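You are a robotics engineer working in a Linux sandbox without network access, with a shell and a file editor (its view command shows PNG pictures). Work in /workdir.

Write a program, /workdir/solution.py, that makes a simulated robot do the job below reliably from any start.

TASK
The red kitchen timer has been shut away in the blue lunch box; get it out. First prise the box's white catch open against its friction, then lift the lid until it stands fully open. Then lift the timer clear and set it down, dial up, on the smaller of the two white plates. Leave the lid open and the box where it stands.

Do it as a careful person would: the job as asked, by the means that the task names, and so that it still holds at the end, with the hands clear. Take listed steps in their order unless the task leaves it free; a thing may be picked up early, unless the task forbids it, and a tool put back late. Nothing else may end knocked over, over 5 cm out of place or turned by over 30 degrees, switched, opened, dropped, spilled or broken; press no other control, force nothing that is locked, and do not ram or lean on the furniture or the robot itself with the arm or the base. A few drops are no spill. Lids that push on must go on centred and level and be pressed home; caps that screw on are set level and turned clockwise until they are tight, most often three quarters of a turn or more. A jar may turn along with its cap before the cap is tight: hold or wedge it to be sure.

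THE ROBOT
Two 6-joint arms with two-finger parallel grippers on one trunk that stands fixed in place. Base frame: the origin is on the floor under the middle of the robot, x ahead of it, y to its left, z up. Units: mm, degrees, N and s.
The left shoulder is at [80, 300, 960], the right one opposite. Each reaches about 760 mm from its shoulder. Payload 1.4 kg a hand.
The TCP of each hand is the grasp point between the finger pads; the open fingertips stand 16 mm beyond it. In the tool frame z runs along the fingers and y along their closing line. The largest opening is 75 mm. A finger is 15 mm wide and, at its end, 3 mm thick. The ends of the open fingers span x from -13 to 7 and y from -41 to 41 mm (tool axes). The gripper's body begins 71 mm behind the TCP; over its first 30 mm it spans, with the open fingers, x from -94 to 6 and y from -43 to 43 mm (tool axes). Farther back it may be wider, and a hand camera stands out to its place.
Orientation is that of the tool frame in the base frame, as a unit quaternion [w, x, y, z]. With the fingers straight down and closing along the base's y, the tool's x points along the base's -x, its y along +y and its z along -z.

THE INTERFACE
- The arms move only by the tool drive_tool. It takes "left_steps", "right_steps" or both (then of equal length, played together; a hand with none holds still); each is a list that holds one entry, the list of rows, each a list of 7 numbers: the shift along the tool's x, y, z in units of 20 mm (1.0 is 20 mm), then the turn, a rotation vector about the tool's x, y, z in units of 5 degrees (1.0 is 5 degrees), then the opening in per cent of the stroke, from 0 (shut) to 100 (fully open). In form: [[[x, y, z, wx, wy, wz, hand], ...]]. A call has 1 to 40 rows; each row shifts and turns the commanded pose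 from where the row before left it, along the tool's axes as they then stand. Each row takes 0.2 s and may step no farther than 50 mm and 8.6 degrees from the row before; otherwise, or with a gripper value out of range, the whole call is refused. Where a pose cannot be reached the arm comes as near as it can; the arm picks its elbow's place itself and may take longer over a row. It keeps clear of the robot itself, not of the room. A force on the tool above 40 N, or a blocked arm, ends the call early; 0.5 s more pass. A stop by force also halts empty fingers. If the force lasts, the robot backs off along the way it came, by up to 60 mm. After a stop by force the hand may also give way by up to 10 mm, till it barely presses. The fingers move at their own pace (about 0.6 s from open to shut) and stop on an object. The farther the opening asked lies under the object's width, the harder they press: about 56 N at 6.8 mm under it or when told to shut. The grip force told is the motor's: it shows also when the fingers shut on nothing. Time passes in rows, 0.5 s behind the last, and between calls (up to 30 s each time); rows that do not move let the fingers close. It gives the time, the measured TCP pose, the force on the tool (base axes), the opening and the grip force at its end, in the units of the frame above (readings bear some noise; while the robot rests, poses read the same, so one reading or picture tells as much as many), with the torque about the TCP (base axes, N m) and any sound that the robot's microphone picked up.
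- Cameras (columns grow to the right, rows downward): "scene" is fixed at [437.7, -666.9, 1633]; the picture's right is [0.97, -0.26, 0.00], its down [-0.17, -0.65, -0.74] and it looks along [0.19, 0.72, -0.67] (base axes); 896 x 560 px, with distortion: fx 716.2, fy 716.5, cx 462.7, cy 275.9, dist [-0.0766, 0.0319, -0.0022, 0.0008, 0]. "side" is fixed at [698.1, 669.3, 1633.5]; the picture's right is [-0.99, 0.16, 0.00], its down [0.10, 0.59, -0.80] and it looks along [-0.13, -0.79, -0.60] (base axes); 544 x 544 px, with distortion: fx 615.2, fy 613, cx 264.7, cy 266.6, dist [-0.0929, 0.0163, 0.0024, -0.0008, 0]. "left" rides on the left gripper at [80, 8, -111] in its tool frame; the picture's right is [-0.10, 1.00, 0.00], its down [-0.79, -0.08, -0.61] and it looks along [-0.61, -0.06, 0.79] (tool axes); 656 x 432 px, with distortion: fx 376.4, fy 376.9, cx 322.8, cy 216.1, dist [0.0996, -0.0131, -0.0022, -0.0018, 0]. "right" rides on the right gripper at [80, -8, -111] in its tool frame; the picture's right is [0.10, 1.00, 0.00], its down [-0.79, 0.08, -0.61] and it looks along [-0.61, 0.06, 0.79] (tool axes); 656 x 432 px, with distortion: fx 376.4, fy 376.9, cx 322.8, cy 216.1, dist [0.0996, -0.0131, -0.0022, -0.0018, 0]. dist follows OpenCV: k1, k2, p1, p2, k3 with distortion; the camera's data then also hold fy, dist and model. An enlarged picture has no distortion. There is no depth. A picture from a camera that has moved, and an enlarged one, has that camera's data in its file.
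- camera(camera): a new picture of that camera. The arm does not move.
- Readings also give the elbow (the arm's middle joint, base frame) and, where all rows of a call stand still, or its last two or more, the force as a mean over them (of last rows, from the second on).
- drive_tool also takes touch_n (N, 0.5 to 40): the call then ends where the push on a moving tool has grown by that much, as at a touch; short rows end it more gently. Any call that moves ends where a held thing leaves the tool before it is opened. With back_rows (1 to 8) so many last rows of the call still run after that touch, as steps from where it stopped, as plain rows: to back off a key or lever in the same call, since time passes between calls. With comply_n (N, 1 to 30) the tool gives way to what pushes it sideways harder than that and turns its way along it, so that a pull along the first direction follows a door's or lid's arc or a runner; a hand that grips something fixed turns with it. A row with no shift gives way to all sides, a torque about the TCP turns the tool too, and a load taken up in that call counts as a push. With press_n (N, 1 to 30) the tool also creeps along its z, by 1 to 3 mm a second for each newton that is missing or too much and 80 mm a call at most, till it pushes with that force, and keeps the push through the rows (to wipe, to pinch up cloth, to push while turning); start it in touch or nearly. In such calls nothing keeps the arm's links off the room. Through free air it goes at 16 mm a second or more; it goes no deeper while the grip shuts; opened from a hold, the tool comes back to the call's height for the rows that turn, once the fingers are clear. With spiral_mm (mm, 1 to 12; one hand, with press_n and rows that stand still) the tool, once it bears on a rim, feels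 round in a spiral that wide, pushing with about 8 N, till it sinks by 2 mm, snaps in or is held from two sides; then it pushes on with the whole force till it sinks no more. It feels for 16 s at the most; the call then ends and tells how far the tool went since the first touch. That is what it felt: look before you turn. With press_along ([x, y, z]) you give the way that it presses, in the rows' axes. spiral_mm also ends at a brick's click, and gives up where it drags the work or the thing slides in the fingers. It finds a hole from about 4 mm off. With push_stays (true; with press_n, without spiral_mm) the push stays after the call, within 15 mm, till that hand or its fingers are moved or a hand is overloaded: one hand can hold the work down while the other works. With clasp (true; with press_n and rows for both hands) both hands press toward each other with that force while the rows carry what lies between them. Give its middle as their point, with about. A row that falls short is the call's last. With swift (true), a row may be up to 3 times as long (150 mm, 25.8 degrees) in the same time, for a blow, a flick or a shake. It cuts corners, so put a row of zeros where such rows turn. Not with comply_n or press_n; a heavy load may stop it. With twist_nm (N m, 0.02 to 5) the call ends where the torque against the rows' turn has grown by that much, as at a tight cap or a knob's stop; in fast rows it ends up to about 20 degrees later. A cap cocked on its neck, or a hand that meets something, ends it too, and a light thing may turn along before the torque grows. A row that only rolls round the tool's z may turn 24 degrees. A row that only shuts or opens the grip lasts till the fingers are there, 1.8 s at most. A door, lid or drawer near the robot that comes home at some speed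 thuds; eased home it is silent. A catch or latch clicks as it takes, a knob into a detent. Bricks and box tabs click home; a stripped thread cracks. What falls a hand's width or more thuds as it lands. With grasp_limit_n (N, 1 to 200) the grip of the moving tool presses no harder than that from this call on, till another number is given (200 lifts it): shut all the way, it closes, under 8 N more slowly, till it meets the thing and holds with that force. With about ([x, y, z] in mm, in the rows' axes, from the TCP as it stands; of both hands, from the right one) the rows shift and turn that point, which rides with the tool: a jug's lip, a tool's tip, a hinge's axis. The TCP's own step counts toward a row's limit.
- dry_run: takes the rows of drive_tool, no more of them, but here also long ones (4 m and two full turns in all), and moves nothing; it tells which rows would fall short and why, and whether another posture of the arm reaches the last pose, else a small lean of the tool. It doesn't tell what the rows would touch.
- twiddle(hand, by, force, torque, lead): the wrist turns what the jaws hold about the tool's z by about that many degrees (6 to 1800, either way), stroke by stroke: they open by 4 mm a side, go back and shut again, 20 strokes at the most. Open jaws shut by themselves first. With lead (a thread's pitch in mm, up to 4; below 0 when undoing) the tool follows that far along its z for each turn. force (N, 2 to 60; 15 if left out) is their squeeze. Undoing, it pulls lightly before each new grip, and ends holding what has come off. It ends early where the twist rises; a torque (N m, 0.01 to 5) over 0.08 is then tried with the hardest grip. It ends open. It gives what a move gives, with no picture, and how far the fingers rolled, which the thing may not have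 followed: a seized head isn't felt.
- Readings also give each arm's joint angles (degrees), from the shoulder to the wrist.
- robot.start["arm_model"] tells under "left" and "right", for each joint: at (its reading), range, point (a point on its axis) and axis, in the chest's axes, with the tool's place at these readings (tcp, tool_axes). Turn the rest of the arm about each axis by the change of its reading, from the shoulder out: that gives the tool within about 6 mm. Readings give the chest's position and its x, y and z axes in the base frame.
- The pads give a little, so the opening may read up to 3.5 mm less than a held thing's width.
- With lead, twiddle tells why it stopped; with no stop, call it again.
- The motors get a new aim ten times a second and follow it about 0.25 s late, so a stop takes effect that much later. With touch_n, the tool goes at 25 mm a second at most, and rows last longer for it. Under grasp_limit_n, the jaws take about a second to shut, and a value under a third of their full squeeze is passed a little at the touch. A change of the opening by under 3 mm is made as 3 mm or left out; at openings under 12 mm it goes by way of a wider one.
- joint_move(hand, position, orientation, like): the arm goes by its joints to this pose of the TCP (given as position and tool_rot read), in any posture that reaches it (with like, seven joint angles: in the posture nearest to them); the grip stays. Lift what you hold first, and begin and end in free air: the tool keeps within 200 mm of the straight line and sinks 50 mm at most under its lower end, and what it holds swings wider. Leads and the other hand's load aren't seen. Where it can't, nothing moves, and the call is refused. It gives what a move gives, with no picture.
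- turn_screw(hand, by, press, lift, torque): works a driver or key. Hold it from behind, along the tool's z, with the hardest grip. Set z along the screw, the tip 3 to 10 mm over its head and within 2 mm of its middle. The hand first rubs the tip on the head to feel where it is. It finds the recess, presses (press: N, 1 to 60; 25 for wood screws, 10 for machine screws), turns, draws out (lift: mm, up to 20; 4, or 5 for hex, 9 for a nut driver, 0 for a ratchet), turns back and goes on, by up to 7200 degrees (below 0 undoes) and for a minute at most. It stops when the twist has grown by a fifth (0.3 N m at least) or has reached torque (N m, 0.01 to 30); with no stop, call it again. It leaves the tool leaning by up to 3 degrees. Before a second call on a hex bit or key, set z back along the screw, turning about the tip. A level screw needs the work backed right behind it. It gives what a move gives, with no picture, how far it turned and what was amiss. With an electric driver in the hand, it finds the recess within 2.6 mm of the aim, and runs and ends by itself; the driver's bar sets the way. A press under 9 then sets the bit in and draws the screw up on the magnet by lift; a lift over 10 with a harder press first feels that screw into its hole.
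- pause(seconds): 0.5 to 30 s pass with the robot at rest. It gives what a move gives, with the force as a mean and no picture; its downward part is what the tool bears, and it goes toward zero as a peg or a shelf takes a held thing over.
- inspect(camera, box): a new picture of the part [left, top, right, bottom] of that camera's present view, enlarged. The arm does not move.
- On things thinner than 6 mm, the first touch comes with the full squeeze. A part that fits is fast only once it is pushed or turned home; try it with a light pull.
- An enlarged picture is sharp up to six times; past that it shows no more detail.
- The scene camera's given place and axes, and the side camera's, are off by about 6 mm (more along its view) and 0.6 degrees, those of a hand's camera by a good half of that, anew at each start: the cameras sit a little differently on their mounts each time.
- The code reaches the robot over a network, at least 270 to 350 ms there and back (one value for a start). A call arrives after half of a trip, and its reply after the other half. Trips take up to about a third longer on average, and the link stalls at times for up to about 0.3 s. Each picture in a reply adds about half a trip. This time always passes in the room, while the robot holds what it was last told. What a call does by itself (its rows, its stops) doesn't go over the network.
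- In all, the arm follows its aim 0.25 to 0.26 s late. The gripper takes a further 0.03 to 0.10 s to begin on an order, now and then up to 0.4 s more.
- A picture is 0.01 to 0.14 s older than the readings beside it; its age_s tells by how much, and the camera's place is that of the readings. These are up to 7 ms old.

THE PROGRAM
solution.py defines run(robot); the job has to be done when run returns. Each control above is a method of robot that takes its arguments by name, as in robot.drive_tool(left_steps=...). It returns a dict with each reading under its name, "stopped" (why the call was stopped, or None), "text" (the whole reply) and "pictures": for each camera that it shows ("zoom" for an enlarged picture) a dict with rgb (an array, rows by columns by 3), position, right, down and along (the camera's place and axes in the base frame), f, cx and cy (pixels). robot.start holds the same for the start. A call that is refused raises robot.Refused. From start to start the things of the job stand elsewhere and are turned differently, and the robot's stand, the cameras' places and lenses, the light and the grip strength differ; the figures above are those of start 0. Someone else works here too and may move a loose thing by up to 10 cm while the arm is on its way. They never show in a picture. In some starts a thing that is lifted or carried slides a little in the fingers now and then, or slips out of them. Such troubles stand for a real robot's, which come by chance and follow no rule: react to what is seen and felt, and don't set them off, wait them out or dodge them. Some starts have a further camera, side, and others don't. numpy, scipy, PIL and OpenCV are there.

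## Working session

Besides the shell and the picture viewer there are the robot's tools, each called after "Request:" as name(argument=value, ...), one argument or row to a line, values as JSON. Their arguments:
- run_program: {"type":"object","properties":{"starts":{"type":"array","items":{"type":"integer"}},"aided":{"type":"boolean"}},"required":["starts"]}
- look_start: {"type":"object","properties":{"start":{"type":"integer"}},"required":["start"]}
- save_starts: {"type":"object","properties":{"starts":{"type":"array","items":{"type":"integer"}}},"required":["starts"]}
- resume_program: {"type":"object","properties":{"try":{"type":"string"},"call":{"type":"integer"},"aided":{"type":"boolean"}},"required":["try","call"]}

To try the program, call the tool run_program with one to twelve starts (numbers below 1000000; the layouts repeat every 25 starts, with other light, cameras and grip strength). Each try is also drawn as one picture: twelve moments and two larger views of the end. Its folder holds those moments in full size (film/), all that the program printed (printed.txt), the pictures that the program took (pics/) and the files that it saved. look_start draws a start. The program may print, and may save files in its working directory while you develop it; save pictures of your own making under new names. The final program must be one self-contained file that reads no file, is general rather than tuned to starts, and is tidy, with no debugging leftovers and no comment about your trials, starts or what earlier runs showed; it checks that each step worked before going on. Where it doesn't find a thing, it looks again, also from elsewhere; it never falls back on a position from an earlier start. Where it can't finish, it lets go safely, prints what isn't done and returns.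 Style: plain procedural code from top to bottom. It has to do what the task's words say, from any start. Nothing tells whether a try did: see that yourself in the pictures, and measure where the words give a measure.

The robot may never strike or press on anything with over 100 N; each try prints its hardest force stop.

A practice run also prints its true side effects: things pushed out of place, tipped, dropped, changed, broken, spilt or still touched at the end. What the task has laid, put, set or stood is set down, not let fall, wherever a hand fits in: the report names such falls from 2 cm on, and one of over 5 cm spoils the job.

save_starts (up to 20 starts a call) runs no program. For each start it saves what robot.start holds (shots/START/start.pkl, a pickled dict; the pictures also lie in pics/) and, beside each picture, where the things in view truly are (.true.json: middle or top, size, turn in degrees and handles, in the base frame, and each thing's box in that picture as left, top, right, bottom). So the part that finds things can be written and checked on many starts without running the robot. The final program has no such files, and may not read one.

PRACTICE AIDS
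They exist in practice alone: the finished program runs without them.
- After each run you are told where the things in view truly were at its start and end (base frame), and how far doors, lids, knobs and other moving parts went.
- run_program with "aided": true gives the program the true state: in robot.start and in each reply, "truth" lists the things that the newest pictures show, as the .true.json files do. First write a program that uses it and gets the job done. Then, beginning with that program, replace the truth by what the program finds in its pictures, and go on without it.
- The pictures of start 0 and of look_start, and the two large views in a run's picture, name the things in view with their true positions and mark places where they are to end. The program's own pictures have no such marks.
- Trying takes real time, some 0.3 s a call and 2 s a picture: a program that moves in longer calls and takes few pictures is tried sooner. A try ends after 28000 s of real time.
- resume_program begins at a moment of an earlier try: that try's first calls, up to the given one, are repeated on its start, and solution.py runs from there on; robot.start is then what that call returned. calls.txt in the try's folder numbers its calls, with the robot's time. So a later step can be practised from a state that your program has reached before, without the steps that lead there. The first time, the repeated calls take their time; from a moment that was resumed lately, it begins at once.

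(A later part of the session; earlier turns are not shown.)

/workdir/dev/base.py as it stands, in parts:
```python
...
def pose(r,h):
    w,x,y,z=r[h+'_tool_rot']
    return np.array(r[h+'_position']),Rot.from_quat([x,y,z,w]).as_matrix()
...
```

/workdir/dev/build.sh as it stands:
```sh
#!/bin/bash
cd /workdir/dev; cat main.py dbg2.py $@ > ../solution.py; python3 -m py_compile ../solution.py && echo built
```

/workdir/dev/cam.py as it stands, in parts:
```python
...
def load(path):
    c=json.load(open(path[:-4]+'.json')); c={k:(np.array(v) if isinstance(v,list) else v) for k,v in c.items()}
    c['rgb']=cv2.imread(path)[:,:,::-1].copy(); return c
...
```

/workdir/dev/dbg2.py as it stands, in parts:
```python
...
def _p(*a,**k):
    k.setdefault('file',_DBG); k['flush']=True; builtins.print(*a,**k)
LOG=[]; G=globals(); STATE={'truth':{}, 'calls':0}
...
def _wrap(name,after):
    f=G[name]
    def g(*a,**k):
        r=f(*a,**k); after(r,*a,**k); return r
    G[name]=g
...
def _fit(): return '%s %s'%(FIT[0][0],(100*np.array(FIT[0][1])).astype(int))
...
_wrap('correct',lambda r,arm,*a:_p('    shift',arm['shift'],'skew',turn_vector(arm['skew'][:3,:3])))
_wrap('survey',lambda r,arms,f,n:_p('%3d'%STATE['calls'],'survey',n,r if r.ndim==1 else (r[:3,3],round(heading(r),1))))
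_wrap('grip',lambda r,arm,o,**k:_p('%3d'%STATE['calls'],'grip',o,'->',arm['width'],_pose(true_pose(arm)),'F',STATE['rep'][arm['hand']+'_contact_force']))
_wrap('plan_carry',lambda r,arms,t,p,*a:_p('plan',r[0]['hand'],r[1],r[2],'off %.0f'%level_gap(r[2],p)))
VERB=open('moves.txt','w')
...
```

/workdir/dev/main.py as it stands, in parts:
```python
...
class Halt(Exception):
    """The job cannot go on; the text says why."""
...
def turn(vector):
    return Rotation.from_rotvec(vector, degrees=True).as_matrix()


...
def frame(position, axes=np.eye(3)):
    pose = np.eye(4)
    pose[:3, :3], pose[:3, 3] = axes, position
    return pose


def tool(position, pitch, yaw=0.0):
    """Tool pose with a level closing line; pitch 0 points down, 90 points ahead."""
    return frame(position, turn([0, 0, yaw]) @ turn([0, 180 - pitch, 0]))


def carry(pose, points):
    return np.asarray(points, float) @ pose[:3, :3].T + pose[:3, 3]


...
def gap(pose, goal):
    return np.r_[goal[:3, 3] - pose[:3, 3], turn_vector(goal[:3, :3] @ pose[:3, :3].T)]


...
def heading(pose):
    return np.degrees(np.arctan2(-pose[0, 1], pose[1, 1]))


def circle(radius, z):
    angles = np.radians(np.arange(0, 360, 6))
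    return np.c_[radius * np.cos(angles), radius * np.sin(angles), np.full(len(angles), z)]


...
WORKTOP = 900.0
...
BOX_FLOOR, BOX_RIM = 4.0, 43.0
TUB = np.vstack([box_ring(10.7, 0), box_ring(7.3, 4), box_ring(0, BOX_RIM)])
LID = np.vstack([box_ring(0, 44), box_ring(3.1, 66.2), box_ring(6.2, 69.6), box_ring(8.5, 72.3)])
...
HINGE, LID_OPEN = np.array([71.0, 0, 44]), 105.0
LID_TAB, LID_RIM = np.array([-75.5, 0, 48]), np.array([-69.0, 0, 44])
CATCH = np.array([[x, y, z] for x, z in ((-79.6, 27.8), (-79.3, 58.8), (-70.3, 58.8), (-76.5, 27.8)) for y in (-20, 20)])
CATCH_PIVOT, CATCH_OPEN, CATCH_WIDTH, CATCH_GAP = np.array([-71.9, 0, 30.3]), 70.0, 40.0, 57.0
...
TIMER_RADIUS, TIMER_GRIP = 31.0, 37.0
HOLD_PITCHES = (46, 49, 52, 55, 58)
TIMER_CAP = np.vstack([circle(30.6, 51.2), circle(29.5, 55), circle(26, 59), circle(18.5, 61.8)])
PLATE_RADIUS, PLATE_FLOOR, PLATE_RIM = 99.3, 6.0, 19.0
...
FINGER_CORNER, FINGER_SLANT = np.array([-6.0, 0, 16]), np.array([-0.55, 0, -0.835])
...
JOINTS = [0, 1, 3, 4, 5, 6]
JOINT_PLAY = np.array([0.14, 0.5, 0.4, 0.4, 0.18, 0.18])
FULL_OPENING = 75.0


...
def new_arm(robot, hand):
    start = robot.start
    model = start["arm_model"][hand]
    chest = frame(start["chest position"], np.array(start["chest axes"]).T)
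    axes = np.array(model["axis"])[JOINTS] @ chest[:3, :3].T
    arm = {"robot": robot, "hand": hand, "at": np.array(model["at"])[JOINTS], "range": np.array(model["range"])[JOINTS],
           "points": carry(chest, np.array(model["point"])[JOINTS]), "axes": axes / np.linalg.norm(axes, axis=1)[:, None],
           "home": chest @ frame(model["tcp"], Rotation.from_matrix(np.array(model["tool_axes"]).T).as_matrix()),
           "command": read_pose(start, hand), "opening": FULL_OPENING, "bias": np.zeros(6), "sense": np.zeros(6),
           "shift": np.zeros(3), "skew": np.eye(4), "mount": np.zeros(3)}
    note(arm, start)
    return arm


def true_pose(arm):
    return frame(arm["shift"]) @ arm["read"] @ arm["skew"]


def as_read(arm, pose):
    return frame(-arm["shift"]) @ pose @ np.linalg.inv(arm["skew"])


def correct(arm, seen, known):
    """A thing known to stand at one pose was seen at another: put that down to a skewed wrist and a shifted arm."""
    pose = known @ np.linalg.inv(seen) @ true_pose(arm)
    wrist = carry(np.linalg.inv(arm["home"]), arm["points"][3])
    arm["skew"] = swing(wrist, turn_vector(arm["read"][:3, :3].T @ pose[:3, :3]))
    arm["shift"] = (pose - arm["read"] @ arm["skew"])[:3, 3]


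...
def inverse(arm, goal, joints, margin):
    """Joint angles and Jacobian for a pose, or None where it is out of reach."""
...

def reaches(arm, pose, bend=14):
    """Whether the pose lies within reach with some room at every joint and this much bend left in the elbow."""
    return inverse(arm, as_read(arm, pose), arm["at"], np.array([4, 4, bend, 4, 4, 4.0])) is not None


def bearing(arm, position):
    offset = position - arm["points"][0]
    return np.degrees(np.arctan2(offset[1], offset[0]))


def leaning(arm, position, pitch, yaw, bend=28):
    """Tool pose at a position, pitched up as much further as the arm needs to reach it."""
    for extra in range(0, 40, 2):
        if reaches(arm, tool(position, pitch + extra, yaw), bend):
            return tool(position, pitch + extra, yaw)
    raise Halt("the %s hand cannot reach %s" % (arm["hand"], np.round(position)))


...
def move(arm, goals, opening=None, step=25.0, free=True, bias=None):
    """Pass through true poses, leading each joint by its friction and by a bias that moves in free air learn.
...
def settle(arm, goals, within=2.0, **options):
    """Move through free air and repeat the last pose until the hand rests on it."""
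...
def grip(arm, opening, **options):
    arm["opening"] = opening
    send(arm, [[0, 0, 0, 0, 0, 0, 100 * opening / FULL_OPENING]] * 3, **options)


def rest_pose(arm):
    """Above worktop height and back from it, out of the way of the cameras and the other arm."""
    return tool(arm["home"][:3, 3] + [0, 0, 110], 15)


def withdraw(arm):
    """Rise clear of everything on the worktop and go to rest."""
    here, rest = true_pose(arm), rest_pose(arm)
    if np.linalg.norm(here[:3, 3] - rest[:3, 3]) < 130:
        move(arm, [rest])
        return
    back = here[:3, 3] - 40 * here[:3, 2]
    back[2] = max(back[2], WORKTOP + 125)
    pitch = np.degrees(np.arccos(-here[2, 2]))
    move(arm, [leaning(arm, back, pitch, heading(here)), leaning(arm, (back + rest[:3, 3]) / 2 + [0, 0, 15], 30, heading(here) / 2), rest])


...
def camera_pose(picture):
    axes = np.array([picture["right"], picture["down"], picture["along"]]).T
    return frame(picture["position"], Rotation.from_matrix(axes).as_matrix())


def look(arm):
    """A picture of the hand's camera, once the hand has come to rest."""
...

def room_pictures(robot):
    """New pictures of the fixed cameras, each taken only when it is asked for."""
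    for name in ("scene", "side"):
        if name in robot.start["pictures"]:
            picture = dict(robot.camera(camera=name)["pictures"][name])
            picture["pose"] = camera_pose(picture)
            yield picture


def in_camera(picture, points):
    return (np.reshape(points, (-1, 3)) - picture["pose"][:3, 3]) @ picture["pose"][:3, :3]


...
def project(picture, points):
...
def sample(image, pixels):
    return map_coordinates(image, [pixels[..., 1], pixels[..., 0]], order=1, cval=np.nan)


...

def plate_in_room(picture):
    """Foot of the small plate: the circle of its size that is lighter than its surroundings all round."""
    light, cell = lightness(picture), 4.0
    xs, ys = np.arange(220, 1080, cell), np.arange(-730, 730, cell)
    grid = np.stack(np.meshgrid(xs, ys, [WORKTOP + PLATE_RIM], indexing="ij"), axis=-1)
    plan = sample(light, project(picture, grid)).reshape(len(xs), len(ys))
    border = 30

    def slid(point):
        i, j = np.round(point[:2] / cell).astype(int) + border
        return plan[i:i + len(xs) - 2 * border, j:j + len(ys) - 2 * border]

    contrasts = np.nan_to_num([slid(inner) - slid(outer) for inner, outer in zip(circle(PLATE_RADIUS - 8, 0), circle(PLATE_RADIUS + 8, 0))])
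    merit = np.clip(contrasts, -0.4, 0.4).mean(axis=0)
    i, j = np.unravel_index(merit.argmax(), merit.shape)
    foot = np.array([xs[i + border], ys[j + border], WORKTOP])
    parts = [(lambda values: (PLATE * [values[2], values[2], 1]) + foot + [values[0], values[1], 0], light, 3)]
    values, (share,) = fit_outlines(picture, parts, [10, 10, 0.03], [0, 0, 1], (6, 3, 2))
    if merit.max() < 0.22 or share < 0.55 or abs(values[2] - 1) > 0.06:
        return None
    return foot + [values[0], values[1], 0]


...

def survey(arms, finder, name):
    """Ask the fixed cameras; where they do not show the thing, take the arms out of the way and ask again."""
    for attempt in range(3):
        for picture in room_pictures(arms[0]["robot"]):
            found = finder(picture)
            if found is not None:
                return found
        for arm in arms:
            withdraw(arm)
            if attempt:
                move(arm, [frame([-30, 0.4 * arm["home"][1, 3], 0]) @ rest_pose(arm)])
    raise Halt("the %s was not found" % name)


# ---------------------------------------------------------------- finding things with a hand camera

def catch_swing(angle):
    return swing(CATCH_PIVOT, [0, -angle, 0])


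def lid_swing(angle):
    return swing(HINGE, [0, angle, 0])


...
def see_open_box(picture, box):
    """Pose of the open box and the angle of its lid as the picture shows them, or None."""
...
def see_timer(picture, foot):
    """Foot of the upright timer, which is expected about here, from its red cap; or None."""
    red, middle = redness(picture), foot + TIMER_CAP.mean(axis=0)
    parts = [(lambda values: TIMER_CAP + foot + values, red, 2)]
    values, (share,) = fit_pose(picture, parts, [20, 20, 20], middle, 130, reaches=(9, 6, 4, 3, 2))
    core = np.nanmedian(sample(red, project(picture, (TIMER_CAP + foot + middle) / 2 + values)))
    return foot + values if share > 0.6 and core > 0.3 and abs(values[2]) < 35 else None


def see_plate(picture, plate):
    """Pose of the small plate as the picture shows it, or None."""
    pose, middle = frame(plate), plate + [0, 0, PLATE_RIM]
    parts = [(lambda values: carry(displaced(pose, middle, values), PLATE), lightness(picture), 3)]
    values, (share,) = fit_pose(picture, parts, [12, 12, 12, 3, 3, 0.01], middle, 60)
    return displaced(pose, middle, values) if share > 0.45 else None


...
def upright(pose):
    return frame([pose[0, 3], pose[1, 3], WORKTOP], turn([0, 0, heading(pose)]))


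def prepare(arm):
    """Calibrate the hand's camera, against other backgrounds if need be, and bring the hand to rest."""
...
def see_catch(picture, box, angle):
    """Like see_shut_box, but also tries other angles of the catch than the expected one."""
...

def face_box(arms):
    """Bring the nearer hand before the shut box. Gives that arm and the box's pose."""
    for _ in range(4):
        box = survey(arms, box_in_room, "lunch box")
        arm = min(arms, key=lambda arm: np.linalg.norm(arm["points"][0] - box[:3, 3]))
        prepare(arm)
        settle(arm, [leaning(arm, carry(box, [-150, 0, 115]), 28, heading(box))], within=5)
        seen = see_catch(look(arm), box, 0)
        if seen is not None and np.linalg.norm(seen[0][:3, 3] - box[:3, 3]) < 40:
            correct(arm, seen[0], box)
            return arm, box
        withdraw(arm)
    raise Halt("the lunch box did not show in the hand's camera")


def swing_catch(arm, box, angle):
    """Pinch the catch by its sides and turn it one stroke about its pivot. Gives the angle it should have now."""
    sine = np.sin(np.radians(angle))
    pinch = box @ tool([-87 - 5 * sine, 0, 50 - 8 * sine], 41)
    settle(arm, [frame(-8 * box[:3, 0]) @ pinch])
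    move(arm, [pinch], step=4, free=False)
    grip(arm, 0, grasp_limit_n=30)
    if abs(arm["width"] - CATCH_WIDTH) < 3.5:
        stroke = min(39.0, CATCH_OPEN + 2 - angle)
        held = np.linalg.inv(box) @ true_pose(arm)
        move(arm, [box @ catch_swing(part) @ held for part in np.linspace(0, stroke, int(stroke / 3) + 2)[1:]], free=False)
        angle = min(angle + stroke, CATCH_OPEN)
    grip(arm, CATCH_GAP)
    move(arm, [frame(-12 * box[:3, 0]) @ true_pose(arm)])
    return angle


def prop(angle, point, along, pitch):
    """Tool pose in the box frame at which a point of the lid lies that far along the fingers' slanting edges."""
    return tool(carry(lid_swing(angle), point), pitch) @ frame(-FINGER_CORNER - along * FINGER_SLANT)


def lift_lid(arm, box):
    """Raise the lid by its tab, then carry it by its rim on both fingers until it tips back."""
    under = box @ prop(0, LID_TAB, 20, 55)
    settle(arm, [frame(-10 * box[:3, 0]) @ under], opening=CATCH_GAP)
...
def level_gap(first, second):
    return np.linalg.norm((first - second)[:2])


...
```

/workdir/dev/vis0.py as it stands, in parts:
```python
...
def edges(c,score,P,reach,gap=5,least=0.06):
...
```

View /tmp/a.png

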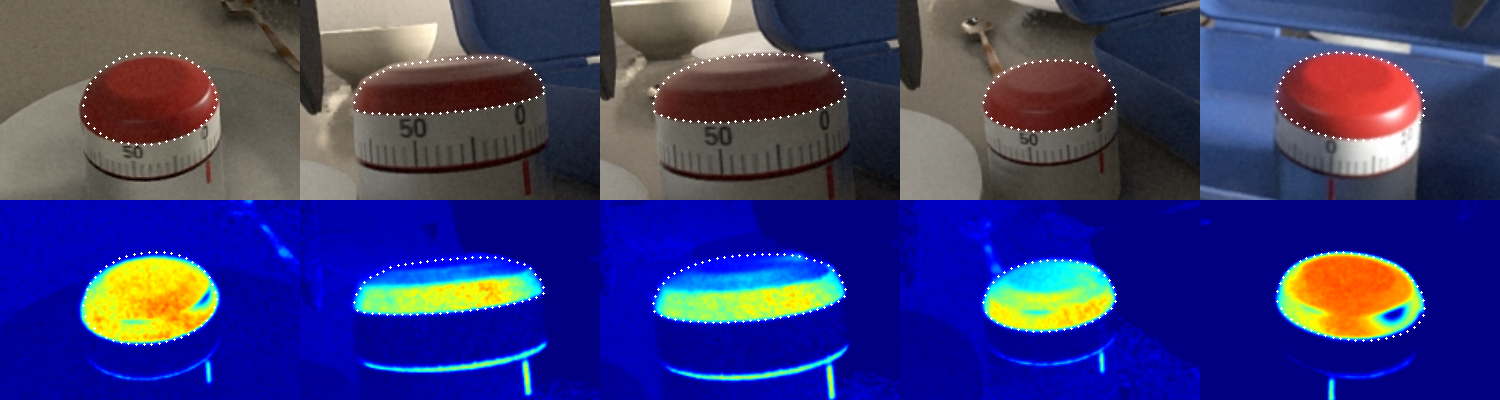

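```bash
cd /workdir/dev; cp main.py main_v1.py; python3 - <<'E'
s=open('main.py').read()
def rep(a,b):
    global s
    assert s.count(a)==1,(s.count(a),a); s=s.replace(a,b)
rep("core = np.nanmedian(sample(red, project(picture, (TIMER_CAP + foot + middle) / 2 + values)))",
    "core = np.percentile(np.nan_to_num(sample(red, project(picture, (TIMER_CAP + foot + middle) / 2 + values))), 80)")
rep("def reaches(arm, pose, bend=14):\n    \"\"\"Whether the pose lies within reach with some room at every joint and this much bend left in the elbow.\"\"\"\n    return inverse(arm, as_read(arm, pose), arm[\"at\"], np.array([4, 4, bend, 4, 4, 4.0])) is not None",
    "def reaches(arm, pose):\n    \"\"\"Whether the pose lies within reach, with some room at every joint and the elbow still bent.\"\"\"\n    return inverse(arm, as_read(arm, pose), arm[\"at\"], JOINT_ROOM) is not None")
rep("def leaning(arm, position, pitch, yaw, bend=28):","def leaning(arm, position, pitch, yaw):")
rep("tool(position, pitch + extra, yaw), bend):","tool(position, pitch + extra, yaw)):")
rep("JOINT_PLAY = np.array([0.14, 0.5, 0.4, 0.4, 0.18, 0.18])\n","JOINT_PLAY = np.array([0.14, 0.5, 0.4, 0.4, 0.18, 0.18])\nJOINT_ROOM = np.array([4, 4, 34, 4, 4, 4.0])\n")
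rep("def circle(radius, z):","def pitch_of(pose):\n    return np.degrees(np.arccos(np.clip(-pose[2, 2], -1, 1)))\n\n\ndef level_gap(first, second):\n    return np.linalg.norm((first - second)[:2])\n\n\ndef circle(radius, z):")
rep("    pitch = np.degrees(np.arccos(-here[2, 2]))\n    move(arm, [leaning(arm, back, pitch, heading(here))","    move(arm, [leaning(arm, back, pitch_of(here), heading(here))")
rep('''def bearing(arm, position):''','''def nearest_arm(arms, position):
    return min(arms, key=lambda arm: level_gap(arm["points"][0], position))


def bearing(arm, position):''')
a=s.index('def room_pictures(robot):'); b=s.index('def in_camera(')
s=s[:a]+s[b:]
rep("def plate_in_room(picture):","def plate_in_room(picture, last_seen=None):")
rep("    i, j = np.unravel_index(merit.argmax(), merit.shape)","    if last_seen is not None:\n        merit[np.linalg.norm(grid[border:-border, border:-border, 0] - last_seen, axis=2) > 150] = 0\n    i, j = np.unravel_index(merit.argmax(), merit.shape)")
a=s.index('def survey(arms, finder, name):'); b=s.index('# ---------------------------------------------------------------- finding things with a hand camera')
s=s[:a]+'''def glance(robot, finder, *hints):
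    """What the first fixed camera that shows the thing tells of it, or None."""
    for name in ("scene", "side"):
        if name in robot.start["pictures"]:
            picture = dict(robot.camera(camera=name)["pictures"][name])
            picture["pose"] = camera_pose(picture)
            found = finder(picture, *hints)
            if found is not None:
                return found
    return None


def survey(arms, name, finder, *hints):
    """Ask the fixed cameras; where they do not show the thing, take the arms out of the way and ask again."""
    for attempt in range(3):
        found = glance(arms[0]["robot"], finder, *hints)
        if found is not None:
            return found
        for arm in arms:
            withdraw(arm)
            if attempt:
                move(arm, [frame([-30, 0.4 * arm["home"][1, 3], 0]) @ rest_pose(arm)])
    raise Halt("the %s was not found" % name)


'''+s[b:]
a=s.index('def face_box(arms):')
s=s[:a]+'''def face_box(arms):
    """Bring the nearer hand before the shut box. Gives that arm and the box's pose."""
    for _ in range(4):
        box = survey(arms, "lunch box", box_in_room)
        arm = nearest_arm(arms, box[:3, 3])
        prepare(arm)
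        settle(arm, [leaning(arm, carry(box, [-150, 0, 115]), 28, heading(box))], within=5)
        again = glance(arm["robot"], box_in_room)
        if again is not None and level_gap(again[:3, 3], box[:3, 3]) > 10:
            box = again
        seen = see_catch(look(arm), box, 0)
        if seen is not None and np.linalg.norm(seen[0][:3, 3] - box[:3, 3]) < 50:
            correct(arm, seen[0], box)
            return arm, box
        withdraw(arm)
    raise Halt("the lunch box did not show in the hand's camera")


def swing_catch(arm, box, angle):
    """Pinch the catch by its sides and turn it one stroke about its pivot.

    Gives the angle it should have now, and where the hand felt the pivot at the stroke's end.
    """
    sine = np.sin(np.radians(angle))
    pinch = box @ tool([-87 - 5 * sine, 0, 50 - 8 * sine], 41)
    settle(arm, [frame(-8 * box[:3, 0]) @ pinch])
    move(arm, [pinch], step=4, free=False)
    grip(arm, 0, grasp_limit_n=30)
    held = np.linalg.inv(box) @ true_pose(arm)
    if abs(arm["width"] - CATCH_WIDTH) < 3.5:
        stroke = min(39.0, CATCH_OPEN + 2 - angle)
        move(arm, [box @ catch_swing(part) @ held for part in np.linspace(0, stroke, int(stroke / 3) + 2)[1:]], free=False)
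        angle = min(angle + stroke, CATCH_OPEN)
    felt = carry(true_pose(arm) @ np.linalg.inv(held), CATCH_PIVOT)
    grip(arm, CATCH_GAP)
    move(arm, [frame(-12 * box[:3, 0]) @ true_pose(arm)])
    return angle, felt


def prop(angle, point, along, pitch):
    """Tool pose in the box frame at which a point of the lid lies that far along the fingers' slanting edges."""
    return tool(carry(lid_swing(angle), point), pitch) @ frame(-FINGER_CORNER - along * FINGER_SLANT)


def lift_lid(arm, box, drift):
    """Raise the lid by its tab, then carry it by its rim on both fingers until it tips back.

    Drift is how much farther off the box seems to the hand when the hand is pitched up.
    """
    path = [prop(angle, LID_TAB, along, pitch) for angle, along, pitch in ((0, 20, 55), (8, 20, 55), (12, 17, 64), (16, 15, 74))]
    path += [prop(angle, LID_RIM, np.interp(angle, [20, 25, 45, 65], [6, 8.5, 15, 22]), 80) for angle in range(20, 86, 5)]
    path = [box @ frame([drift * (pitch_of(pose) - 41) / 33, 0, 0]) @ pose for pose in path]
    settle(arm, [frame(-10 * box[:3, 0]) @ path[0]], opening=CATCH_GAP)
    move(arm, path[:1], step=4, free=False)
    move(arm, path[1:], step=7, free=False)
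    move(arm, [leaning(arm, carry(box, [-20, 0, 170]), 70, heading(box))])


def open_box(arms, undone):
    """Open the catch and then the lid, looking after every stroke. Gives the box's pose."""
    arm, box = face_box(arms)
    angle, felt, drift = 0.0, None, 0.0
    for _ in range(10):
        settle(arm, [box @ tool([-112 - angle / 10, 0, 52], 42)], within=3, opening=CATCH_GAP)
        seen = see_catch(look(arm), box, angle)
        if seen is None:
            withdraw(arm)
            (arm, box), felt = face_box(arms), None
            continue
        if felt is not None:
            drift = np.clip((felt - carry(seen[0], CATCH_PIVOT)) @ box[:3, 0], -8, 8)
        box, angle, felt = upright(seen[0]), seen[1], None
        correct(arm, seen[0], box)
        if angle < CATCH_OPEN - 7:
            angle, felt = swing_catch(arm, box, angle)
            continue
        undone.discard("open the catch")
        lift_lid(arm, box, drift)
        drift += 3
        for place, pitch in (([-135, 0, 130], 34), ([-165, 0, 130], 26)):
            settle(arm, [leaning(arm, carry(box, place), pitch, heading(box))], within=5, opening=FULL_OPENING)
            seen = see_open_box(look(arm), box)
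            if seen is not None and seen[1] > LID_OPEN - 8:
                undone.discard("open the lid")
                return upright(seen[0])
    raise Halt("the lunch box did not come open")


# ---------------------------------------------------------------- moving the timer

def hold_pose(arm, foot, pitch):
    return tool(foot + [0, 0, TIMER_GRIP], pitch, bearing(arm, foot))


def hover_pose(arm, foot, pitch, rise):
    return leaning(arm, foot + [0, 0, TIMER_GRIP + rise], pitch, bearing(arm, foot))


def view(arm, foot, back=135, up=125, pitch=34):
    """Look down at a place on the worktop from before and above it."""
    yaw = bearing(arm, foot)
    settle(arm, [leaning(arm, foot + turn([0, 0, yaw]) @ [-back, 0, up], pitch, yaw)], within=4, opening=FULL_OPENING)
    return look(arm)


def hold_pitch(arm, *feet):
    """The steepest pitch at which the arm can hold the timer at all these places, or None."""
    for pitch in HOLD_PITCHES:
        if all(reaches(arm, hold_pose(arm, foot, pitch)) for foot in feet):
            return pitch
    return None


def plate_spot(arm, plate, pitch, farthest):
    """The place on the plate nearest to its middle that the arm reaches at this pitch, or None."""
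    toward = turn([0, 0, bearing(arm, plate)])[:, 0]
    for offset in range(0, farthest + 1, 3):
        spot = plate - offset * toward + [0, 0, PLATE_FLOOR]
        if reaches(arm, hold_pose(arm, spot, pitch)):
            return spot
    return None


def handover_spot(arms, arm, pitch, plate, box):
    """The roomiest place between box and plate that both arms reach, no nearer to the worktop's edge than the box's front; or None."""
    spots = np.mgrid[box[0, 3] - 69:box[0, 3] + 40:5, box[1, 3]:plate[1]:50j, WORKTOP:WORKTOP:1j].reshape(3, -1).T
    body = carry(box, np.vstack([TUB, carry(catch_swing(CATCH_OPEN), CATCH), carry(lid_swing(LID_OPEN), LID)]))
    hull = cv2.convexHull(body[:, :2].astype(np.float32))
    room = np.array([min(-cv2.pointPolygonTest(hull, (float(spot[0]), float(spot[1])), True) - 10, level_gap(spot, plate) - PLATE_RADIUS)
                     for spot in spots])
    for index in np.argsort(-room)[:120:4]:
        spot = spots[index]
        if room[index] > 44 and reaches(arm, hold_pose(arm, spot, pitch)) and all(hold_pitch(other, spot) for other in arms):
            return spot
    return None


def destination(arms, arm, pitch, plate, box):
    """Where this arm is to stand the timer: well on the plate, or else where the other arm can take it on; or None."""
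    spot = plate_spot(arm, plate, pitch, 39)
    if spot is None:
        spot = handover_spot(arms, arm, pitch, plate, box)
    return plate_spot(arm, plate, pitch, 54) if spot is None else spot


def holding(arm):
    return abs(arm["width"] - 2 * TIMER_RADIUS) < 10 and arm["squeeze"] > 10


def pick(arm, timer, pitch):
    """Close in on the timer under the camera's eye and grip it. Gives its foot, or None."""
    for _ in range(3):
        expected, timer = timer, see_timer(view(arm, timer, 45, 105, pitch - 8), timer)
        if timer is None:
            return None
        if np.linalg.norm(timer - expected) < 10:
            break
    goal = hover_pose(arm, timer, pitch, 0)
    settle(arm, [frame(-22 * goal[:3, 2]) @ goal], step=12, within=3)
    move(arm, [goal], step=6, free=False)
    if np.linalg.norm(gap(true_pose(arm), goal)[:3]) > 9:
        return None
    grip(arm, 0, grasp_limit_n=200)
    arm["unloaded"] = arm["bias"]
    return timer if holding(arm) else None


def set_down(arm, spot, pitch):
    """Lower the timer and hand its weight over until the hand no longer follows; then ease the push."""
    for depth in range(3, 40, 7):
        before = true_pose(arm)[2, 3]
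        moved = move(arm, [hover_pose(arm, spot, pitch, -depth)], step=3, free=False, bias=arm["unloaded"])
        if not moved or not holding(arm) or before - true_pose(arm)[2, 3] < 3:
            break
    move(arm, [hover_pose(arm, true_pose(arm)[:3, 3], pitch, -TIMER_GRIP - 3)], free=False)


def let_go(arm):
    """Open the hand and draw it back along its fingers."""
    grip(arm, FULL_OPENING)
    here = true_pose(arm)
    move(arm, [leaning(arm, carry(here, [0, 0, -65]), pitch_of(here), heading(here))], step=12)


def transport(arms, arm, timer, pitch, plate, box):
    """Lift the gripped timer, take it sideways clear of the lid and set it down, following the plate if that has moved.

    Gives the place where it was set down, or None where it slipped out on the way.
    """
    local = carry(np.linalg.inv(box), timer)
    in_box = abs(local[0]) < 70 and abs(local[1]) < 105
    rise, spot = BOX_RIM + 17 if in_box else PLATE_RIM + 18, timer
    settle(arm, [hover_pose(arm, timer, pitch, rise)], within=6, step=10)
    for attempt in range(4):
        seen = glance(arm["robot"], plate_in_room, plate) if holding(arm) else None
        if seen is not None and level_gap(seen, plate) > 8:
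            plate = seen
        elif attempt or not holding(arm):
            break
        target = destination(arms, arm, pitch, plate, box)
        if target is None:
            break
        spot, path = target, [hover_pose(arm, target, pitch, 34)]
        if in_box and not attempt:
            x, y, _ = carry(np.linalg.inv(box), spot)
            path.insert(0, hover_pose(arm, carry(box, [min(x, local[0]), np.clip(y, -150, 150), local[2]]), pitch, rise))
        for goal in path:
            if holding(arm):
                move(arm, [goal], step=16)
    if holding(arm):
        set_down(arm, spot, pitch)
    arm["bias"] = arm["unloaded"]
    return spot if holding(arm) else None


def find_timer(arms, arm, timer):
    """Foot of the timer as the hand's camera shows it: where it is expected, or else where the fixed cameras see it."""
    for _ in range(3):
        seen = see_timer(view(arm, timer), timer)
        if seen is not None:
            return seen
        withdraw(arm)
        timer = survey(arms, "timer", timer_in_room)
    raise Halt("the timer was not found standing upright")


def move_timer(arms, plate, box):
    """Carry the timer to the plate's middle, in two legs where one arm does not reach that far."""
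    arm, timer, spot = nearest_arm(arms, box[:3, 3]), carry(box, [0, 0, BOX_FLOOR]), None
    for _ in range(9):
        plate = survey(arms, "small plate", plate_in_room, plate)
        if spot is not None or arm is not nearest_arm(arms, box[:3, 3]):
            seen = see_plate(view(arm, plate), plate)
            if seen is not None:
                correct(arm, seen, frame(plate))
        timer = find_timer(arms, arm, timer)
        if spot is not None and level_gap(timer, plate) < 38:
            return
        able = [other for other in arms if hold_pitch(other, timer)]
        if not able:
            raise Halt("the timer is out of reach")
        if nearest_arm(able, plate) is not arm:
            withdraw(arm)
            arm = nearest_arm(able, plate)
            prepare(arm)
            continue
        spot = destination(arms, arm, HOLD_PITCHES[-1], plate, box)
        if spot is None:
            raise Halt("no hand reaches both the timer and the plate")
        pitch = hold_pitch(arm, timer, spot) or HOLD_PITCHES[-1]
        gripped = pick(arm, timer, pitch)
        spot = None if gripped is None else transport(arms, arm, gripped, pitch, plate, box)
        timer = timer if spot is None else spot
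        let_go(arm)
    raise Halt("the timer did not come to stand on the plate")


def stand_clear(arm):
    """Set down what the hand still holds, let go and withdraw."""
    if holding(arm):
        here = true_pose(arm)
        set_down(arm, np.r_[here[:2, 3], WORKTOP + PLATE_FLOOR], min(pitch_of(here), HOLD_PITCHES[-1]))
    if arm["opening"] == 0:
        let_go(arm)
    withdraw(arm)


def run(robot):
    arms = [new_arm(robot, "right"), new_arm(robot, "left")]
    undone = {"open the catch", "open the lid", "stand the timer on the small plate"}
    try:
        plate = survey(arms, "small plate", plate_in_room)
        box = open_box(arms, undone)
        move_timer(arms, plate, box)
        print("Done: the lunch box stands open and the timer is on the small plate.")
    except (Halt, robot.Refused) as reason:
        print("Stopped, as %s. Not done: %s." % (reason, ", ".join(sorted(undone))))
    for arm in arms:
        try:
            stand_clear(arm)
        except (Halt, robot.Refused) as reason:
            print("The %s hand could not withdraw, as %s." % (arm["hand"], reason))
'''
rep('''"bias": np.zeros(6), "sense": np.zeros(6),''','''"bias": np.zeros(6), "unloaded": np.zeros(6), "sense": np.zeros(6),''')
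open('main.py','w').write(s)
d=open('dbg2.py').read()
d=d.replace("lambda r,arms,f,n:_p(","lambda r,arms,n,*f:_p(")
d=d.replace("_wrap('plan_carry',lambda r,arms,t,p,*a:_p('plan',r[0]['hand'],r[1],r[2],'off %.0f'%level_gap(r[2],p)))",
"""_wrap('destination',lambda r,arms,arm,pitch,p,*a:_p('dest',arm['hand'],pitch,r,'' if r is None else 'off %.0f'%level_gap(r,p)))
_wrap('glance',lambda r,robot,f,*a:_p('%3d'%STATE['calls'],'glance',f.__name__,LOG[-1][0],r if r is None or r.ndim==1 else r[:3,3],_fit()))
_wrap('lift_lid',lambda r,arm,box,drift:_p('lifted, drift %.1f'%drift))""")
d=d.replace("_wrap('survey',","(")
open('dbg2.py','w').write(d)
E
cat > t12.py <<'E'
from main import *
import pickle,glob,json,time
class R: pass
for s in range(20):
    r=R(); r.start=pickle.load(open('../shots/%d/start.pkl'%s,'rb'))
    T={}
    for f in glob.glob('../shots/%d/pics/*.true.json'%s):
        j=json.load(open(f)); j=j if isinstance(j,list) else j.get('things',j)
        for t in j: T[t['name']]=t
    box=frame(np.r_[T['lunch box']['centre'][:2],900]); plate=np.r_[T['crumby side plate']['centre'][:2],900]
    arms=[new_arm(r,'right'),new_arm(r,'left')]; t=time.time()
    d=destination(arms,arms[0],58,plate,box); h=handover_spot(arms,arms[0],58,plate,box)
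    print(s,'dist %.0f'%level_gap(plate,arms[0]['points'][0]),'off %.0f'%level_gap(d,plate),'pitch',hold_pitch(arms[0],box[:3,3],d),'handover',None if h is None else (h-box[:3,3]).round(),'left',hold_pitch(arms[1],plate),'%.1fs'%(time.time()-t))
E
python3 t12.py; ./build.sh
```

```text
0 dist 711 off 27 pitch 58 handover [-69. 156.   0.] left 52 0.2s
1 dist 741 off 164 pitch 46 handover [-69. 175.   0.] left 49 0.2s
2 dist 682 off 0 pitch 58 handover None left 46 0.1s
3 dist 714 off 30 pitch 58 handover None left 49 0.2s
4 dist 675 off 0 pitch 58 handover None left 46 0.1s
5 dist 711 off 27 pitch 58 handover None left 46 0.1s
6 dist 669 off 0 pitch 55 handover None left 46 0.1s
7 dist 796 off 160 pitch 49 handover [-69. 167.   0.] left 52 0.2s
8 dist 689 off 6 pitch 58 handover [ -4. 164.   0.] left 46 0.2s
9 dist 687 off 3 pitch 58 handover None left 46 0.1s
10 dist 691 off 9 pitch 58 handover None left 46 0.1s
11 dist 725 off 42 pitch 58 handover None left 46 0.3s
12 dist 642 off 0 pitch 49 handover None left 46 0.0s
13 dist 610 off 0 pitch 46 handover None left 46 0.0s
14 dist 715 off 33 pitch 58 handover None left 46 0.2s
15 dist 723 off 39 pitch 58 handover None left 46 0.2s
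16 dist 691 off 6 pitch 58 handover None left 46 0.1s
17 dist 648 off 0 pitch 49 handover None left 46 0.0s
18 dist 678 off 0 pitch 58 handover None left 46 0.1s
19 dist 699 off 15 pitch 58 handover None left 46 0.1s
built
```

Request:
run_program(
  starts=[3,7,9,10,11,12],
  aided=true,
)

```text
start 3: the program ran to its end; ended at 129 s after 76 calls; force stops 0; side effects: none; picture: runs/015_start3/film.png
truly, at the start (base frame, mm): lunch box catch middle [594.0, -170.0, 944.0], turned to 0.0 degrees (shut 0.0, open 70.0); lunch box lid middle [667.0, -170.0, 967.0], turned to -0.0 degrees (shut 0.0, open 105.0); crumby side plate middle [665.0, 80.0, 910.0], turned -90.0 degrees; lunch box middle [670.0, -170.0, 921.0], turned -90.0 degrees; cutlery unit drawer middle [798.0, -130.0, 777.0], slid to 0.0 (shut 0.0, open 565.0)
truly, at the end (base frame, mm): lunch box catch middle [594.0, -171.0, 931.0], turned to 70.0 degrees (shut 0.0, open 70.0); lunch box lid middle [791.0, -165.0, 1010.0], turned to 105.0 degrees (shut 0.0, open 105.0); kitchen timer middle [654.0, 78.0, 923.0], turned -67.0 degrees; crumby side plate middle [665.0, 80.0, 910.0], turned -90.0 degrees; lunch box middle [680.0, -168.0, 921.0], turned -88.0 degrees; dial middle [654.0, 78.0, 954.0], turned to 0.0 degrees (shut 0.0, open 355.0)
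truly, parts that move: lunch box catch turns from 0 (shut) to 70 (open) degrees: 0 at the start, 0 to 70 on the way, 70 at the end; lunch box lid turns from 0 (shut) to 105 (open) degrees: -0 at the start, -0 to 105 on the way, 105 at the end; cutlery unit drawer slides from 0 (shut) to 565 (open) mm: 0 at the start, 0 to 0 on the way, 0 at the end; dial turns from 0 (shut) to 355 (open) degrees: 0 at the start, 0 to 0 on the way, 0 at the end
Done: the lunch box stands open and the timer is on the small plate.

start 7: the program ran to its end; ended at 218 s after 141 calls; force stops 0; side effects: none; picture: runs/015_start7/film.png
truly, at the start (base frame, mm): lunch box catch middle [594.0, -120.0, 944.0], turned to 0.0 degrees (shut 0.0, open 70.0); lunch box lid middle [667.0, -120.0, 967.0], turned to -0.0 degrees (shut 0.0, open 105.0); crumby side plate middle [701.0, 172.0, 910.0], turned 88.0 degrees; lunch box middle [670.0, -120.0, 921.0], turned -90.0 degrees
truly, at the end (base frame, mm): lunch box catch middle [591.0, -120.0, 931.0], turned to 69.5 degrees (shut 0.0, open 70.0); lunch box lid middle [788.0, -119.0, 1010.0], turned to 105.0 degrees (shut 0.0, open 105.0); kitchen timer middle [703.0, 167.0, 923.0], turned -62.0 degrees; crumby side plate middle [701.0, 172.0, 910.0], turned 88.0 degrees; lunch box middle [677.0, -120.0, 921.0], turned -90.0 degrees; dial middle [703.0, 167.0, 954.0], turned to 0.0 degrees (shut 0.0, open 355.0)
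truly, parts that move: lunch box catch turns from 0 (shut) to 70 (open) degrees: 0 at the start, 0 to 69.5 on the way, 69.5 at the end; lunch box lid turns from 0 (shut) to 105 (open) degrees: -0 at the start, -0 to 105 on the way, 105 at the end; cutlery unit drawer slides from 0 (shut) to 565 (open) mm: 0 at the start, 0 to 0 on the way, 0 at the end; dial turns from 0 (shut) to 355 (open) degrees: 0 at the start, 0 to 0.1 on the way, 0 at the end; clip jaw turns from -20 (shut) to 24 (open) degrees: -0 at the start, -0 to -0 on the way, -0 at the end
Done: the lunch box stands open and the timer is on the small plate.

start 9: the program ran to its end; ended at 133 s after 73 calls; force stops 0; side effects: none; picture: runs/015_start9/film.png
truly, at the start (base frame, mm): lunch box catch middle [594.0, -170.0, 944.0], turned to 0.0 degrees (shut 0.0, open 70.0); lunch box lid middle [667.0, -170.0, 967.0], turned to -0.0 degrees (shut 0.0, open 105.0); crumby side plate middle [632.0, 80.0, 910.0], turned -94.0 degrees; lunch box middle [670.0, -170.0, 921.0], turned -90.0 degrees; cutlery unit drawer middle [798.0, -130.0, 777.0], slid to 0.0 (shut 0.0, open 565.0)
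truly, at the end (base frame, mm): lunch box catch middle [586.0, -173.0, 931.0], turned to 69.0 degrees (shut 0.0, open 70.0); lunch box lid middle [783.0, -170.0, 1010.0], turned to 105.0 degrees (shut 0.0, open 105.0); kitchen timer middle [631.0, 88.0, 923.0], turned -67.0 degrees; crumby side plate middle [632.0, 80.0, 910.0], turned -94.0 degrees; lunch box middle [671.0, -172.0, 921.0], turned -89.0 degrees; dial middle [631.0, 88.0, 954.0], turned to 0.0 degrees (shut 0.0, open 355.0)
truly, parts that move: lunch box catch turns from 0 (shut) to 70 (open) degrees: 0 at the start, 0 to 69 on the way, 69 at the end; lunch box lid turns from 0 (shut) to 105 (open) degrees: -0 at the start, -0 to 105 on the way, 105 at the end; cutlery unit drawer slides from 0 (shut) to 565 (open) mm: 0 at the start, 0 to 0 on the way, 0 at the end; dial turns from 0 (shut) to 355 (open) degrees: 0 at the start, 0 to 0 on the way, 0 at the end
Done: the lunch box stands open and the timer is on the small plate.

start 10: the program ran to its end; ended at 129 s after 70 calls; force stops 0; side effects: none; picture: runs/015_start10/film.png
truly, at the start (base frame, mm): lunch box catch middle [594.0, -120.0, 944.0], turned to 0.0 degrees (shut 0.0, open 70.0); lunch box lid middle [667.0, -120.0, 967.0], turned to -0.0 degrees (shut 0.0, open 105.0); crumby side plate middle [606.0, 124.0, 910.0], turned 174.0 degrees; lunch box middle [670.0, -120.0, 921.0], turned -90.0 degrees
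truly, at the end (base frame, mm): lunch box catch middle [588.0, -122.0, 931.0], turned to 69.2 degrees (shut 0.0, open 70.0); lunch box lid middle [785.0, -118.0, 1010.0], turned to 105.0 degrees (shut 0.0, open 105.0); kitchen timer middle [605.0, 127.0, 923.0], turned -67.0 degrees; crumby side plate middle [606.0, 124.0, 910.0], turned 174.0 degrees; dial middle [605.0, 127.0, 954.0], turned to 0.0 degrees (shut 0.0, open 355.0); lunch box middle [674.0, -121.0, 921.0], turned -89.0 degrees
truly, parts that move: lunch box catch turns from 0 (shut) to 70 (open) degrees: 0 at the start, 0 to 69.2 on the way, 69.2 at the end; lunch box lid turns from 0 (shut) to 105 (open) degrees: -0 at the start, -0 to 105 on the way, 105 at the end; cutlery unit drawer slides from 0 (shut) to 565 (open) mm: 0 at the start, 0 to 0 on the way, 0 at the end; dial turns from 0 (shut) to 355 (open) degrees: 0 at the start, 0 to 0 on the way, 0 at the end
Done: the lunch box stands open and the timer is on the small plate.

start 11: the program ran to its end; ended at 138 s after 79 calls; force stops 0; side effects: none; picture: runs/015_start11/film.png
truly, at the start (base frame, mm): lunch box catch middle [594.0, -120.0, 944.0], turned to 0.0 degrees (shut 0.0, open 70.0); lunch box lid middle [667.0, -120.0, 967.0], turned to -0.0 degrees (shut 0.0, open 105.0); crumby side plate middle [636.0, 140.0, 910.0], turned 48.0 degrees; lunch box middle [670.0, -120.0, 921.0], turned -90.0 degrees
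truly, at the end (base frame, mm): lunch box catch middle [592.0, -121.0, 931.0], turned to 69.7 degrees (shut 0.0, open 70.0); lunch box lid middle [790.0, -117.0, 1010.0], turned to 105.0 degrees (shut 0.0, open 105.0); kitchen timer middle [614.0, 130.0, 923.0], turned -67.0 degrees; crumby side plate middle [636.0, 140.0, 910.0], turned 48.0 degrees; dial middle [614.0, 130.0, 954.0], turned to 0.0 degrees (shut 0.0, open 355.0); lunch box middle [678.0, -119.0, 921.0], turned -89.0 degrees
truly, parts that move: lunch box catch turns from 0 (shut) to 70 (open) degrees: 0 at the start, 0 to 69.7 on the way, 69.7 at the end; lunch box lid turns from 0 (shut) to 105 (open) degrees: -0 at the start, -0 to 105 on the way, 105 at the end; cutlery unit drawer slides from 0 (shut) to 565 (open) mm: 0 at the start, 0 to 0 on the way, 0 at the end; dial turns from 0 (shut) to 355 (open) degrees: 0 at the start, 0 to 0 on the way, 0 at the end
Done: the lunch box stands open and the timer is on the small plate.

start 12: the program ran to its end; ended at 204 s after 134 calls; force stops 0; side effects: none; picture: runs/015_start12/film.png
truly, at the start (base frame, mm): lunch box catch middle [544.0, -170.0, 944.0], turned to 0.0 degrees (shut 0.0, open 70.0); lunch box lid middle [617.0, -170.0, 967.0], turned to -0.0 degrees (shut 0.0, open 105.0); crumby side plate middle [566.0, 95.0, 910.0], turned 175.0 degrees; lunch box middle [620.0, -170.0, 921.0], turned -90.0 degrees; cutlery unit drawer middle [748.0, -130.0, 777.0], slid to 0.0 (shut 0.0, open 565.0); used mug middle [785.0, -425.0, 947.0], turned 110.0 degrees
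truly, at the end (base frame, mm): lunch box catch middle [543.0, -170.0, 931.0], turned to 69.2 degrees (shut 0.0, open 70.0); lunch box lid middle [740.0, -161.0, 1010.0], turned to 105.0 degrees (shut 0.0, open 105.0); kitchen timer middle [628.0, -166.0, 921.0], turned -88.0 degrees; crumby side plate middle [566.0, 95.0, 910.0], turned 175.0 degrees; dial middle [628.0, -166.0, 952.0], turned to 0.0 degrees (shut 0.0, open 355.0); lunch box middle [628.0, -166.0, 921.0], turned -88.0 degrees; used mug middle [785.0, -425.0, 947.0], turned 110.0 degrees
truly, parts that move: lunch box catch turns from 0 (shut) to 70 (open) degrees: 0 at the start, 0 to 69.2 on the way, 69.2 at the end; lunch box lid turns from 0 (shut) to 105 (open) degrees: -0 at the start, -0 to 105 on the way, 105 at the end; cutlery unit drawer slides from 0 (shut) to 565 (open) mm: 0 at the start, 0 to 0 on the way, 0 at the end; dial turns from 0 (shut) to 355 (open) degrees: 0 at the start, 0 to 0 on the way, 0 at the end
Stopped, as the timer did not come to stand on the plate. Not done: stand the timer on the small plate.
```

```bash
cd /workdir/dev; grep -v -E "see_shut|shift|glance" ../runs/015_start12/dbg.txt | cut -c1-170 | head -30; sed -n 28,42p ../runs/015_start12/moves.txt | cut -c1-190
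```

```text
calibrate right True [ 1.8 -3.  -5. ] [67 74]
 18 grip 0 -> 39.4 [ 546.1 -165.9  949.4] p41 y-0 F [-3.4, -1.1, -0.1]
 20 grip 57.0 -> 57.4 [ 537.5 -165.3  931.8] p79 y-1 F [0.4, -0.2, 2.7]
 28 grip 0 -> 39.7 [ 545.5 -164.7  946.6] p42 y-1 F [-2.8, 0.5, 0.3]
 30 grip 57.0 -> 56.6 [ 539.1 -165.4  934.9] p72 y-1 F [-0.5, -0.9, 2.4]
lifted, drift -3.1
 42 see_open_box ok [ 2.9  3.1  0.1 -0.6 -0.2  1.9  3.4] [47 50 16] 108 c=69 l=105 box=[628, -166, 921, -88] tim=[628, -166, 921, -88] pl=[566, 95, 910, 175]
 46 see_timer ok [  2.5 -19.1   4.3] [63] [ 643.5 -181.4  908.3] 
dest right 58 [583.8  95.4 906. ] off 0
 50 see_timer FAIL [ 2.3  1.8 -2.4] [52]  
 51 grip 75.0 -> 74.7 [ 596.8 -190.5 1010.4] p37 y12 F [1.1, 0.5, 2.0]
 56 see_timer ok [ 1.4  0.6 -2.4] [67] [ 644.9 -180.8  905.9] 
dest right 58 [583.5  95.7 906. ] off 0
 60 see_timer FAIL [0.6 0.1 0.2] [55]  
 61 grip 75.0 -> 74.7 [ 601.  -191.  1009.5] p38 y12 F [-3.0, 0.4, -1.7]
 66 see_timer ok [-0.3  0.8  0.3] [65] [ 644.6 -180.   906.2] 
dest right 58 [583.5  95.7 906. ] off 0
 71 see_timer FAIL [0.7 0.3 0.8] [47]  
 72 grip 75.0 -> 74.7 [ 601.5 -189.5 1013.8] p38 y12 F [-2.4, -1.3, -2.7]
 77 see_timer ok [-0.8  0.4  0.1] [63] [ 643.9 -179.6  906.3] 
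dest right 58 [583.5  95.7 906. ] off 0
 82 see_timer FAIL [ 1.7  2.  -0. ] [53]  
 83 grip 75.0 -> 74.7 [ 600.6 -187.7 1011.2] p38 y12 F [0.0, -0.1, 0.1]
 88 see_timer ok [-0.5  0.3  0. ] [67] [ 643.4 -179.2  906.4] 
dest right 58 [583.5  95.7 906. ] off 0
 91 see_timer FAIL [ 2.7 -1.6 -0.7] [50]  
 92 grip 75.0 -> 74.7 [ 600.6 -189.1 1015.2] p39 y12 F [-5.7, -1.7, -2.3]
 97 see_timer ok [ 0.7  0.2 -0.2] [64] [ 644.1 -179.   906.2] 
dest right 58 [583.5  95.7 906. ] off 0
100 see_timer FAIL [ 1.4 -1.1 -0.5] [51]  
 54 r goal [ 511.2 -208.3 1033.3] p34 y12 miss [ 0.3  0.5  0.4 -0.  -0.1  0.1] bias [-0.1 -0.4  0.1  0.   0.  -0.1] q [13.7  8.9 83.8 43.2 90.   5.4] F [8.3, 1.9, 3.2] w 74.7
 57 r goal [ 600.8 -189.8 1010.9] p38 y12 miss [ 1.4 -0.8  4.1  0.  -0.6 -0. ] bias [-0.1 -0.3  0.3  0.1 -0.  -0.1] q [13.2 25.7 68.1 37.5 89.7  4.9] F [-10.4, -2.2, -3.9] w 74.7
 58 r goal [ 600.8 -189.8 1010.9] p38 y12 miss [ 0.  -1.3 -1.2 -0.1  0.3  0. ] bias [ 0.  -0.4  0.4 -0.1  0.1  0. ] q [13.1 26.  68.5 37.6 89.6  4.9] F [-1.0, 0.0, -0.2] w 74.7
 62 r goal [ 562.  -199.  1060.9] p38 y12 miss [ 0.8 -0.1 -1.8 -0.1  0.3 -0. ] bias [ 0.  -0.6  0.6 -0.2  0.   0. ] q [13.3 19.5 65.9 47.1 89.7  5. ] F [2.0, 1.1, 0.0] w 74.7
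 64 r goal [ 512.6 -207.8 1030.9] p34 y12 miss [-1.4  0.2 -0.5  0.2 -0.1  0.1] bias [ 0.  -0.3  0.2  0.   0.2  0. ] q [13.7  8.6 85.  42.2 89.8  5.4] F [4.4, 1.0, 2.2] w 74.7
 67 r goal [ 600.5 -189.1 1011.2] p38 y12 miss [ 3.6 -0.8  4.1  0.3 -1.  -0.1] bias [ 0.2 -0.3  0.4  0.3  0.2  0. ] q [13.1 25.8 67.9 37.1 89.6  5. ] F [-6.1, -2.2, -3.3] w 74.7
 68 r goal [ 600.5 -189.1 1011.2] p38 y12 miss [-2.6 -0.  -3.9 -0.3  0.9 -0.1] bias [ 0.1 -0.4  0.3  0.   0.1 -0. ] q [13.5 26.1 68.5 38.3 90.   5.1] F [4.1, 0.2, 3.1] w 74.7
 69 r goal [ 600.5 -189.1 1011.2] p38 y12 miss [ 0.8 -0.4  2.1 -0.  -0.1 -0.1] bias [ 0.1 -0.5  0.7 -0.2  0.  -0. ] q [13.3 26.  67.8 37.9 89.7  4.9] F [-4.6, -0.9, -4.3] w 74.7
 73 r goal [ 562.1 -197.6 1064.8] p38 y12 miss [ 0.3 -0.5 -1.5 -0.1  0.3 -0.1] bias [ 0.1 -0.6  0.7 -0.3 -0.  -0. ] q [13.3 19.  65.9 47.  89.7  5.1] F [3.2, 1.0, 0.5] w 74.7
 75 r goal [ 512.4 -207.2 1031.2] p34 y12 miss [-0.1  0.3 -2.3 -0.  -0.   0.2] bias [ 0.1 -0.5  0.3  0.1  0.1  0.1] q [13.8  8.9 85.  42.  89.9  5.3] F [4.9, 1.5, 3.2] w 74.7
 78 r goal [ 599.8 -188.7 1011.3] p38 y12 miss [ 0.8 -1.2  5.4  0.1 -0.9  0.1] bias [ 0.2 -0.2  0.3  0.3  0.1  0.2] q [13.3 25.2 68.4 37.4 89.6  4.8] F [-10.1, -2.4, -5.0] w 74.7
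 79 r goal [ 599.8 -188.7 1011.3] p38 y12 miss [-3.7  0.5 -1.6  0.1  0.8 -0.3] bias [ 0.1 -0.1  0.1 -0.1  0.  -0. ] q [13.5 25.6 68.9 38.2 89.8  5.4] F [3.5, -0.1, 2.7] w 74.7
 80 r goal [ 599.8 -188.7 1011.3] p38 y12 miss [ 0.9  1.  -0.1  0.2 -0.4  0.1] bias [ 0.1  0.  -0.2  0.4  0.  -0.1] q [13.5 25.6 68.9 37.  89.7  5.1] F [3.4, 0.3, 2.3] w 74.7
 84 r goal [ 561.2 -195.8 1062.2] p38 y12 miss [ 2.   0.4  1.7  0.  -0.3  0.1] bias [ 0.1 -0.3  0.4  0.2  0.1 -0. ] q [13.8 18.8 66.3 46.3 90.   5.2] F [5.4, 0.3, 3.6] w 74.7
 86 r goal [ 511.7 -206.9 1031.3] p34 y12 miss [-1.9  0.6 -2.3 -0.3  0.4 -0.1] bias [-0.1 -0.2  0.2  0.2 -0.2 -0.1] q [14.1  8.9 84.8 42.8 90.3  5.5] F [5.0, 1.3, 1.7] w 74.7
```

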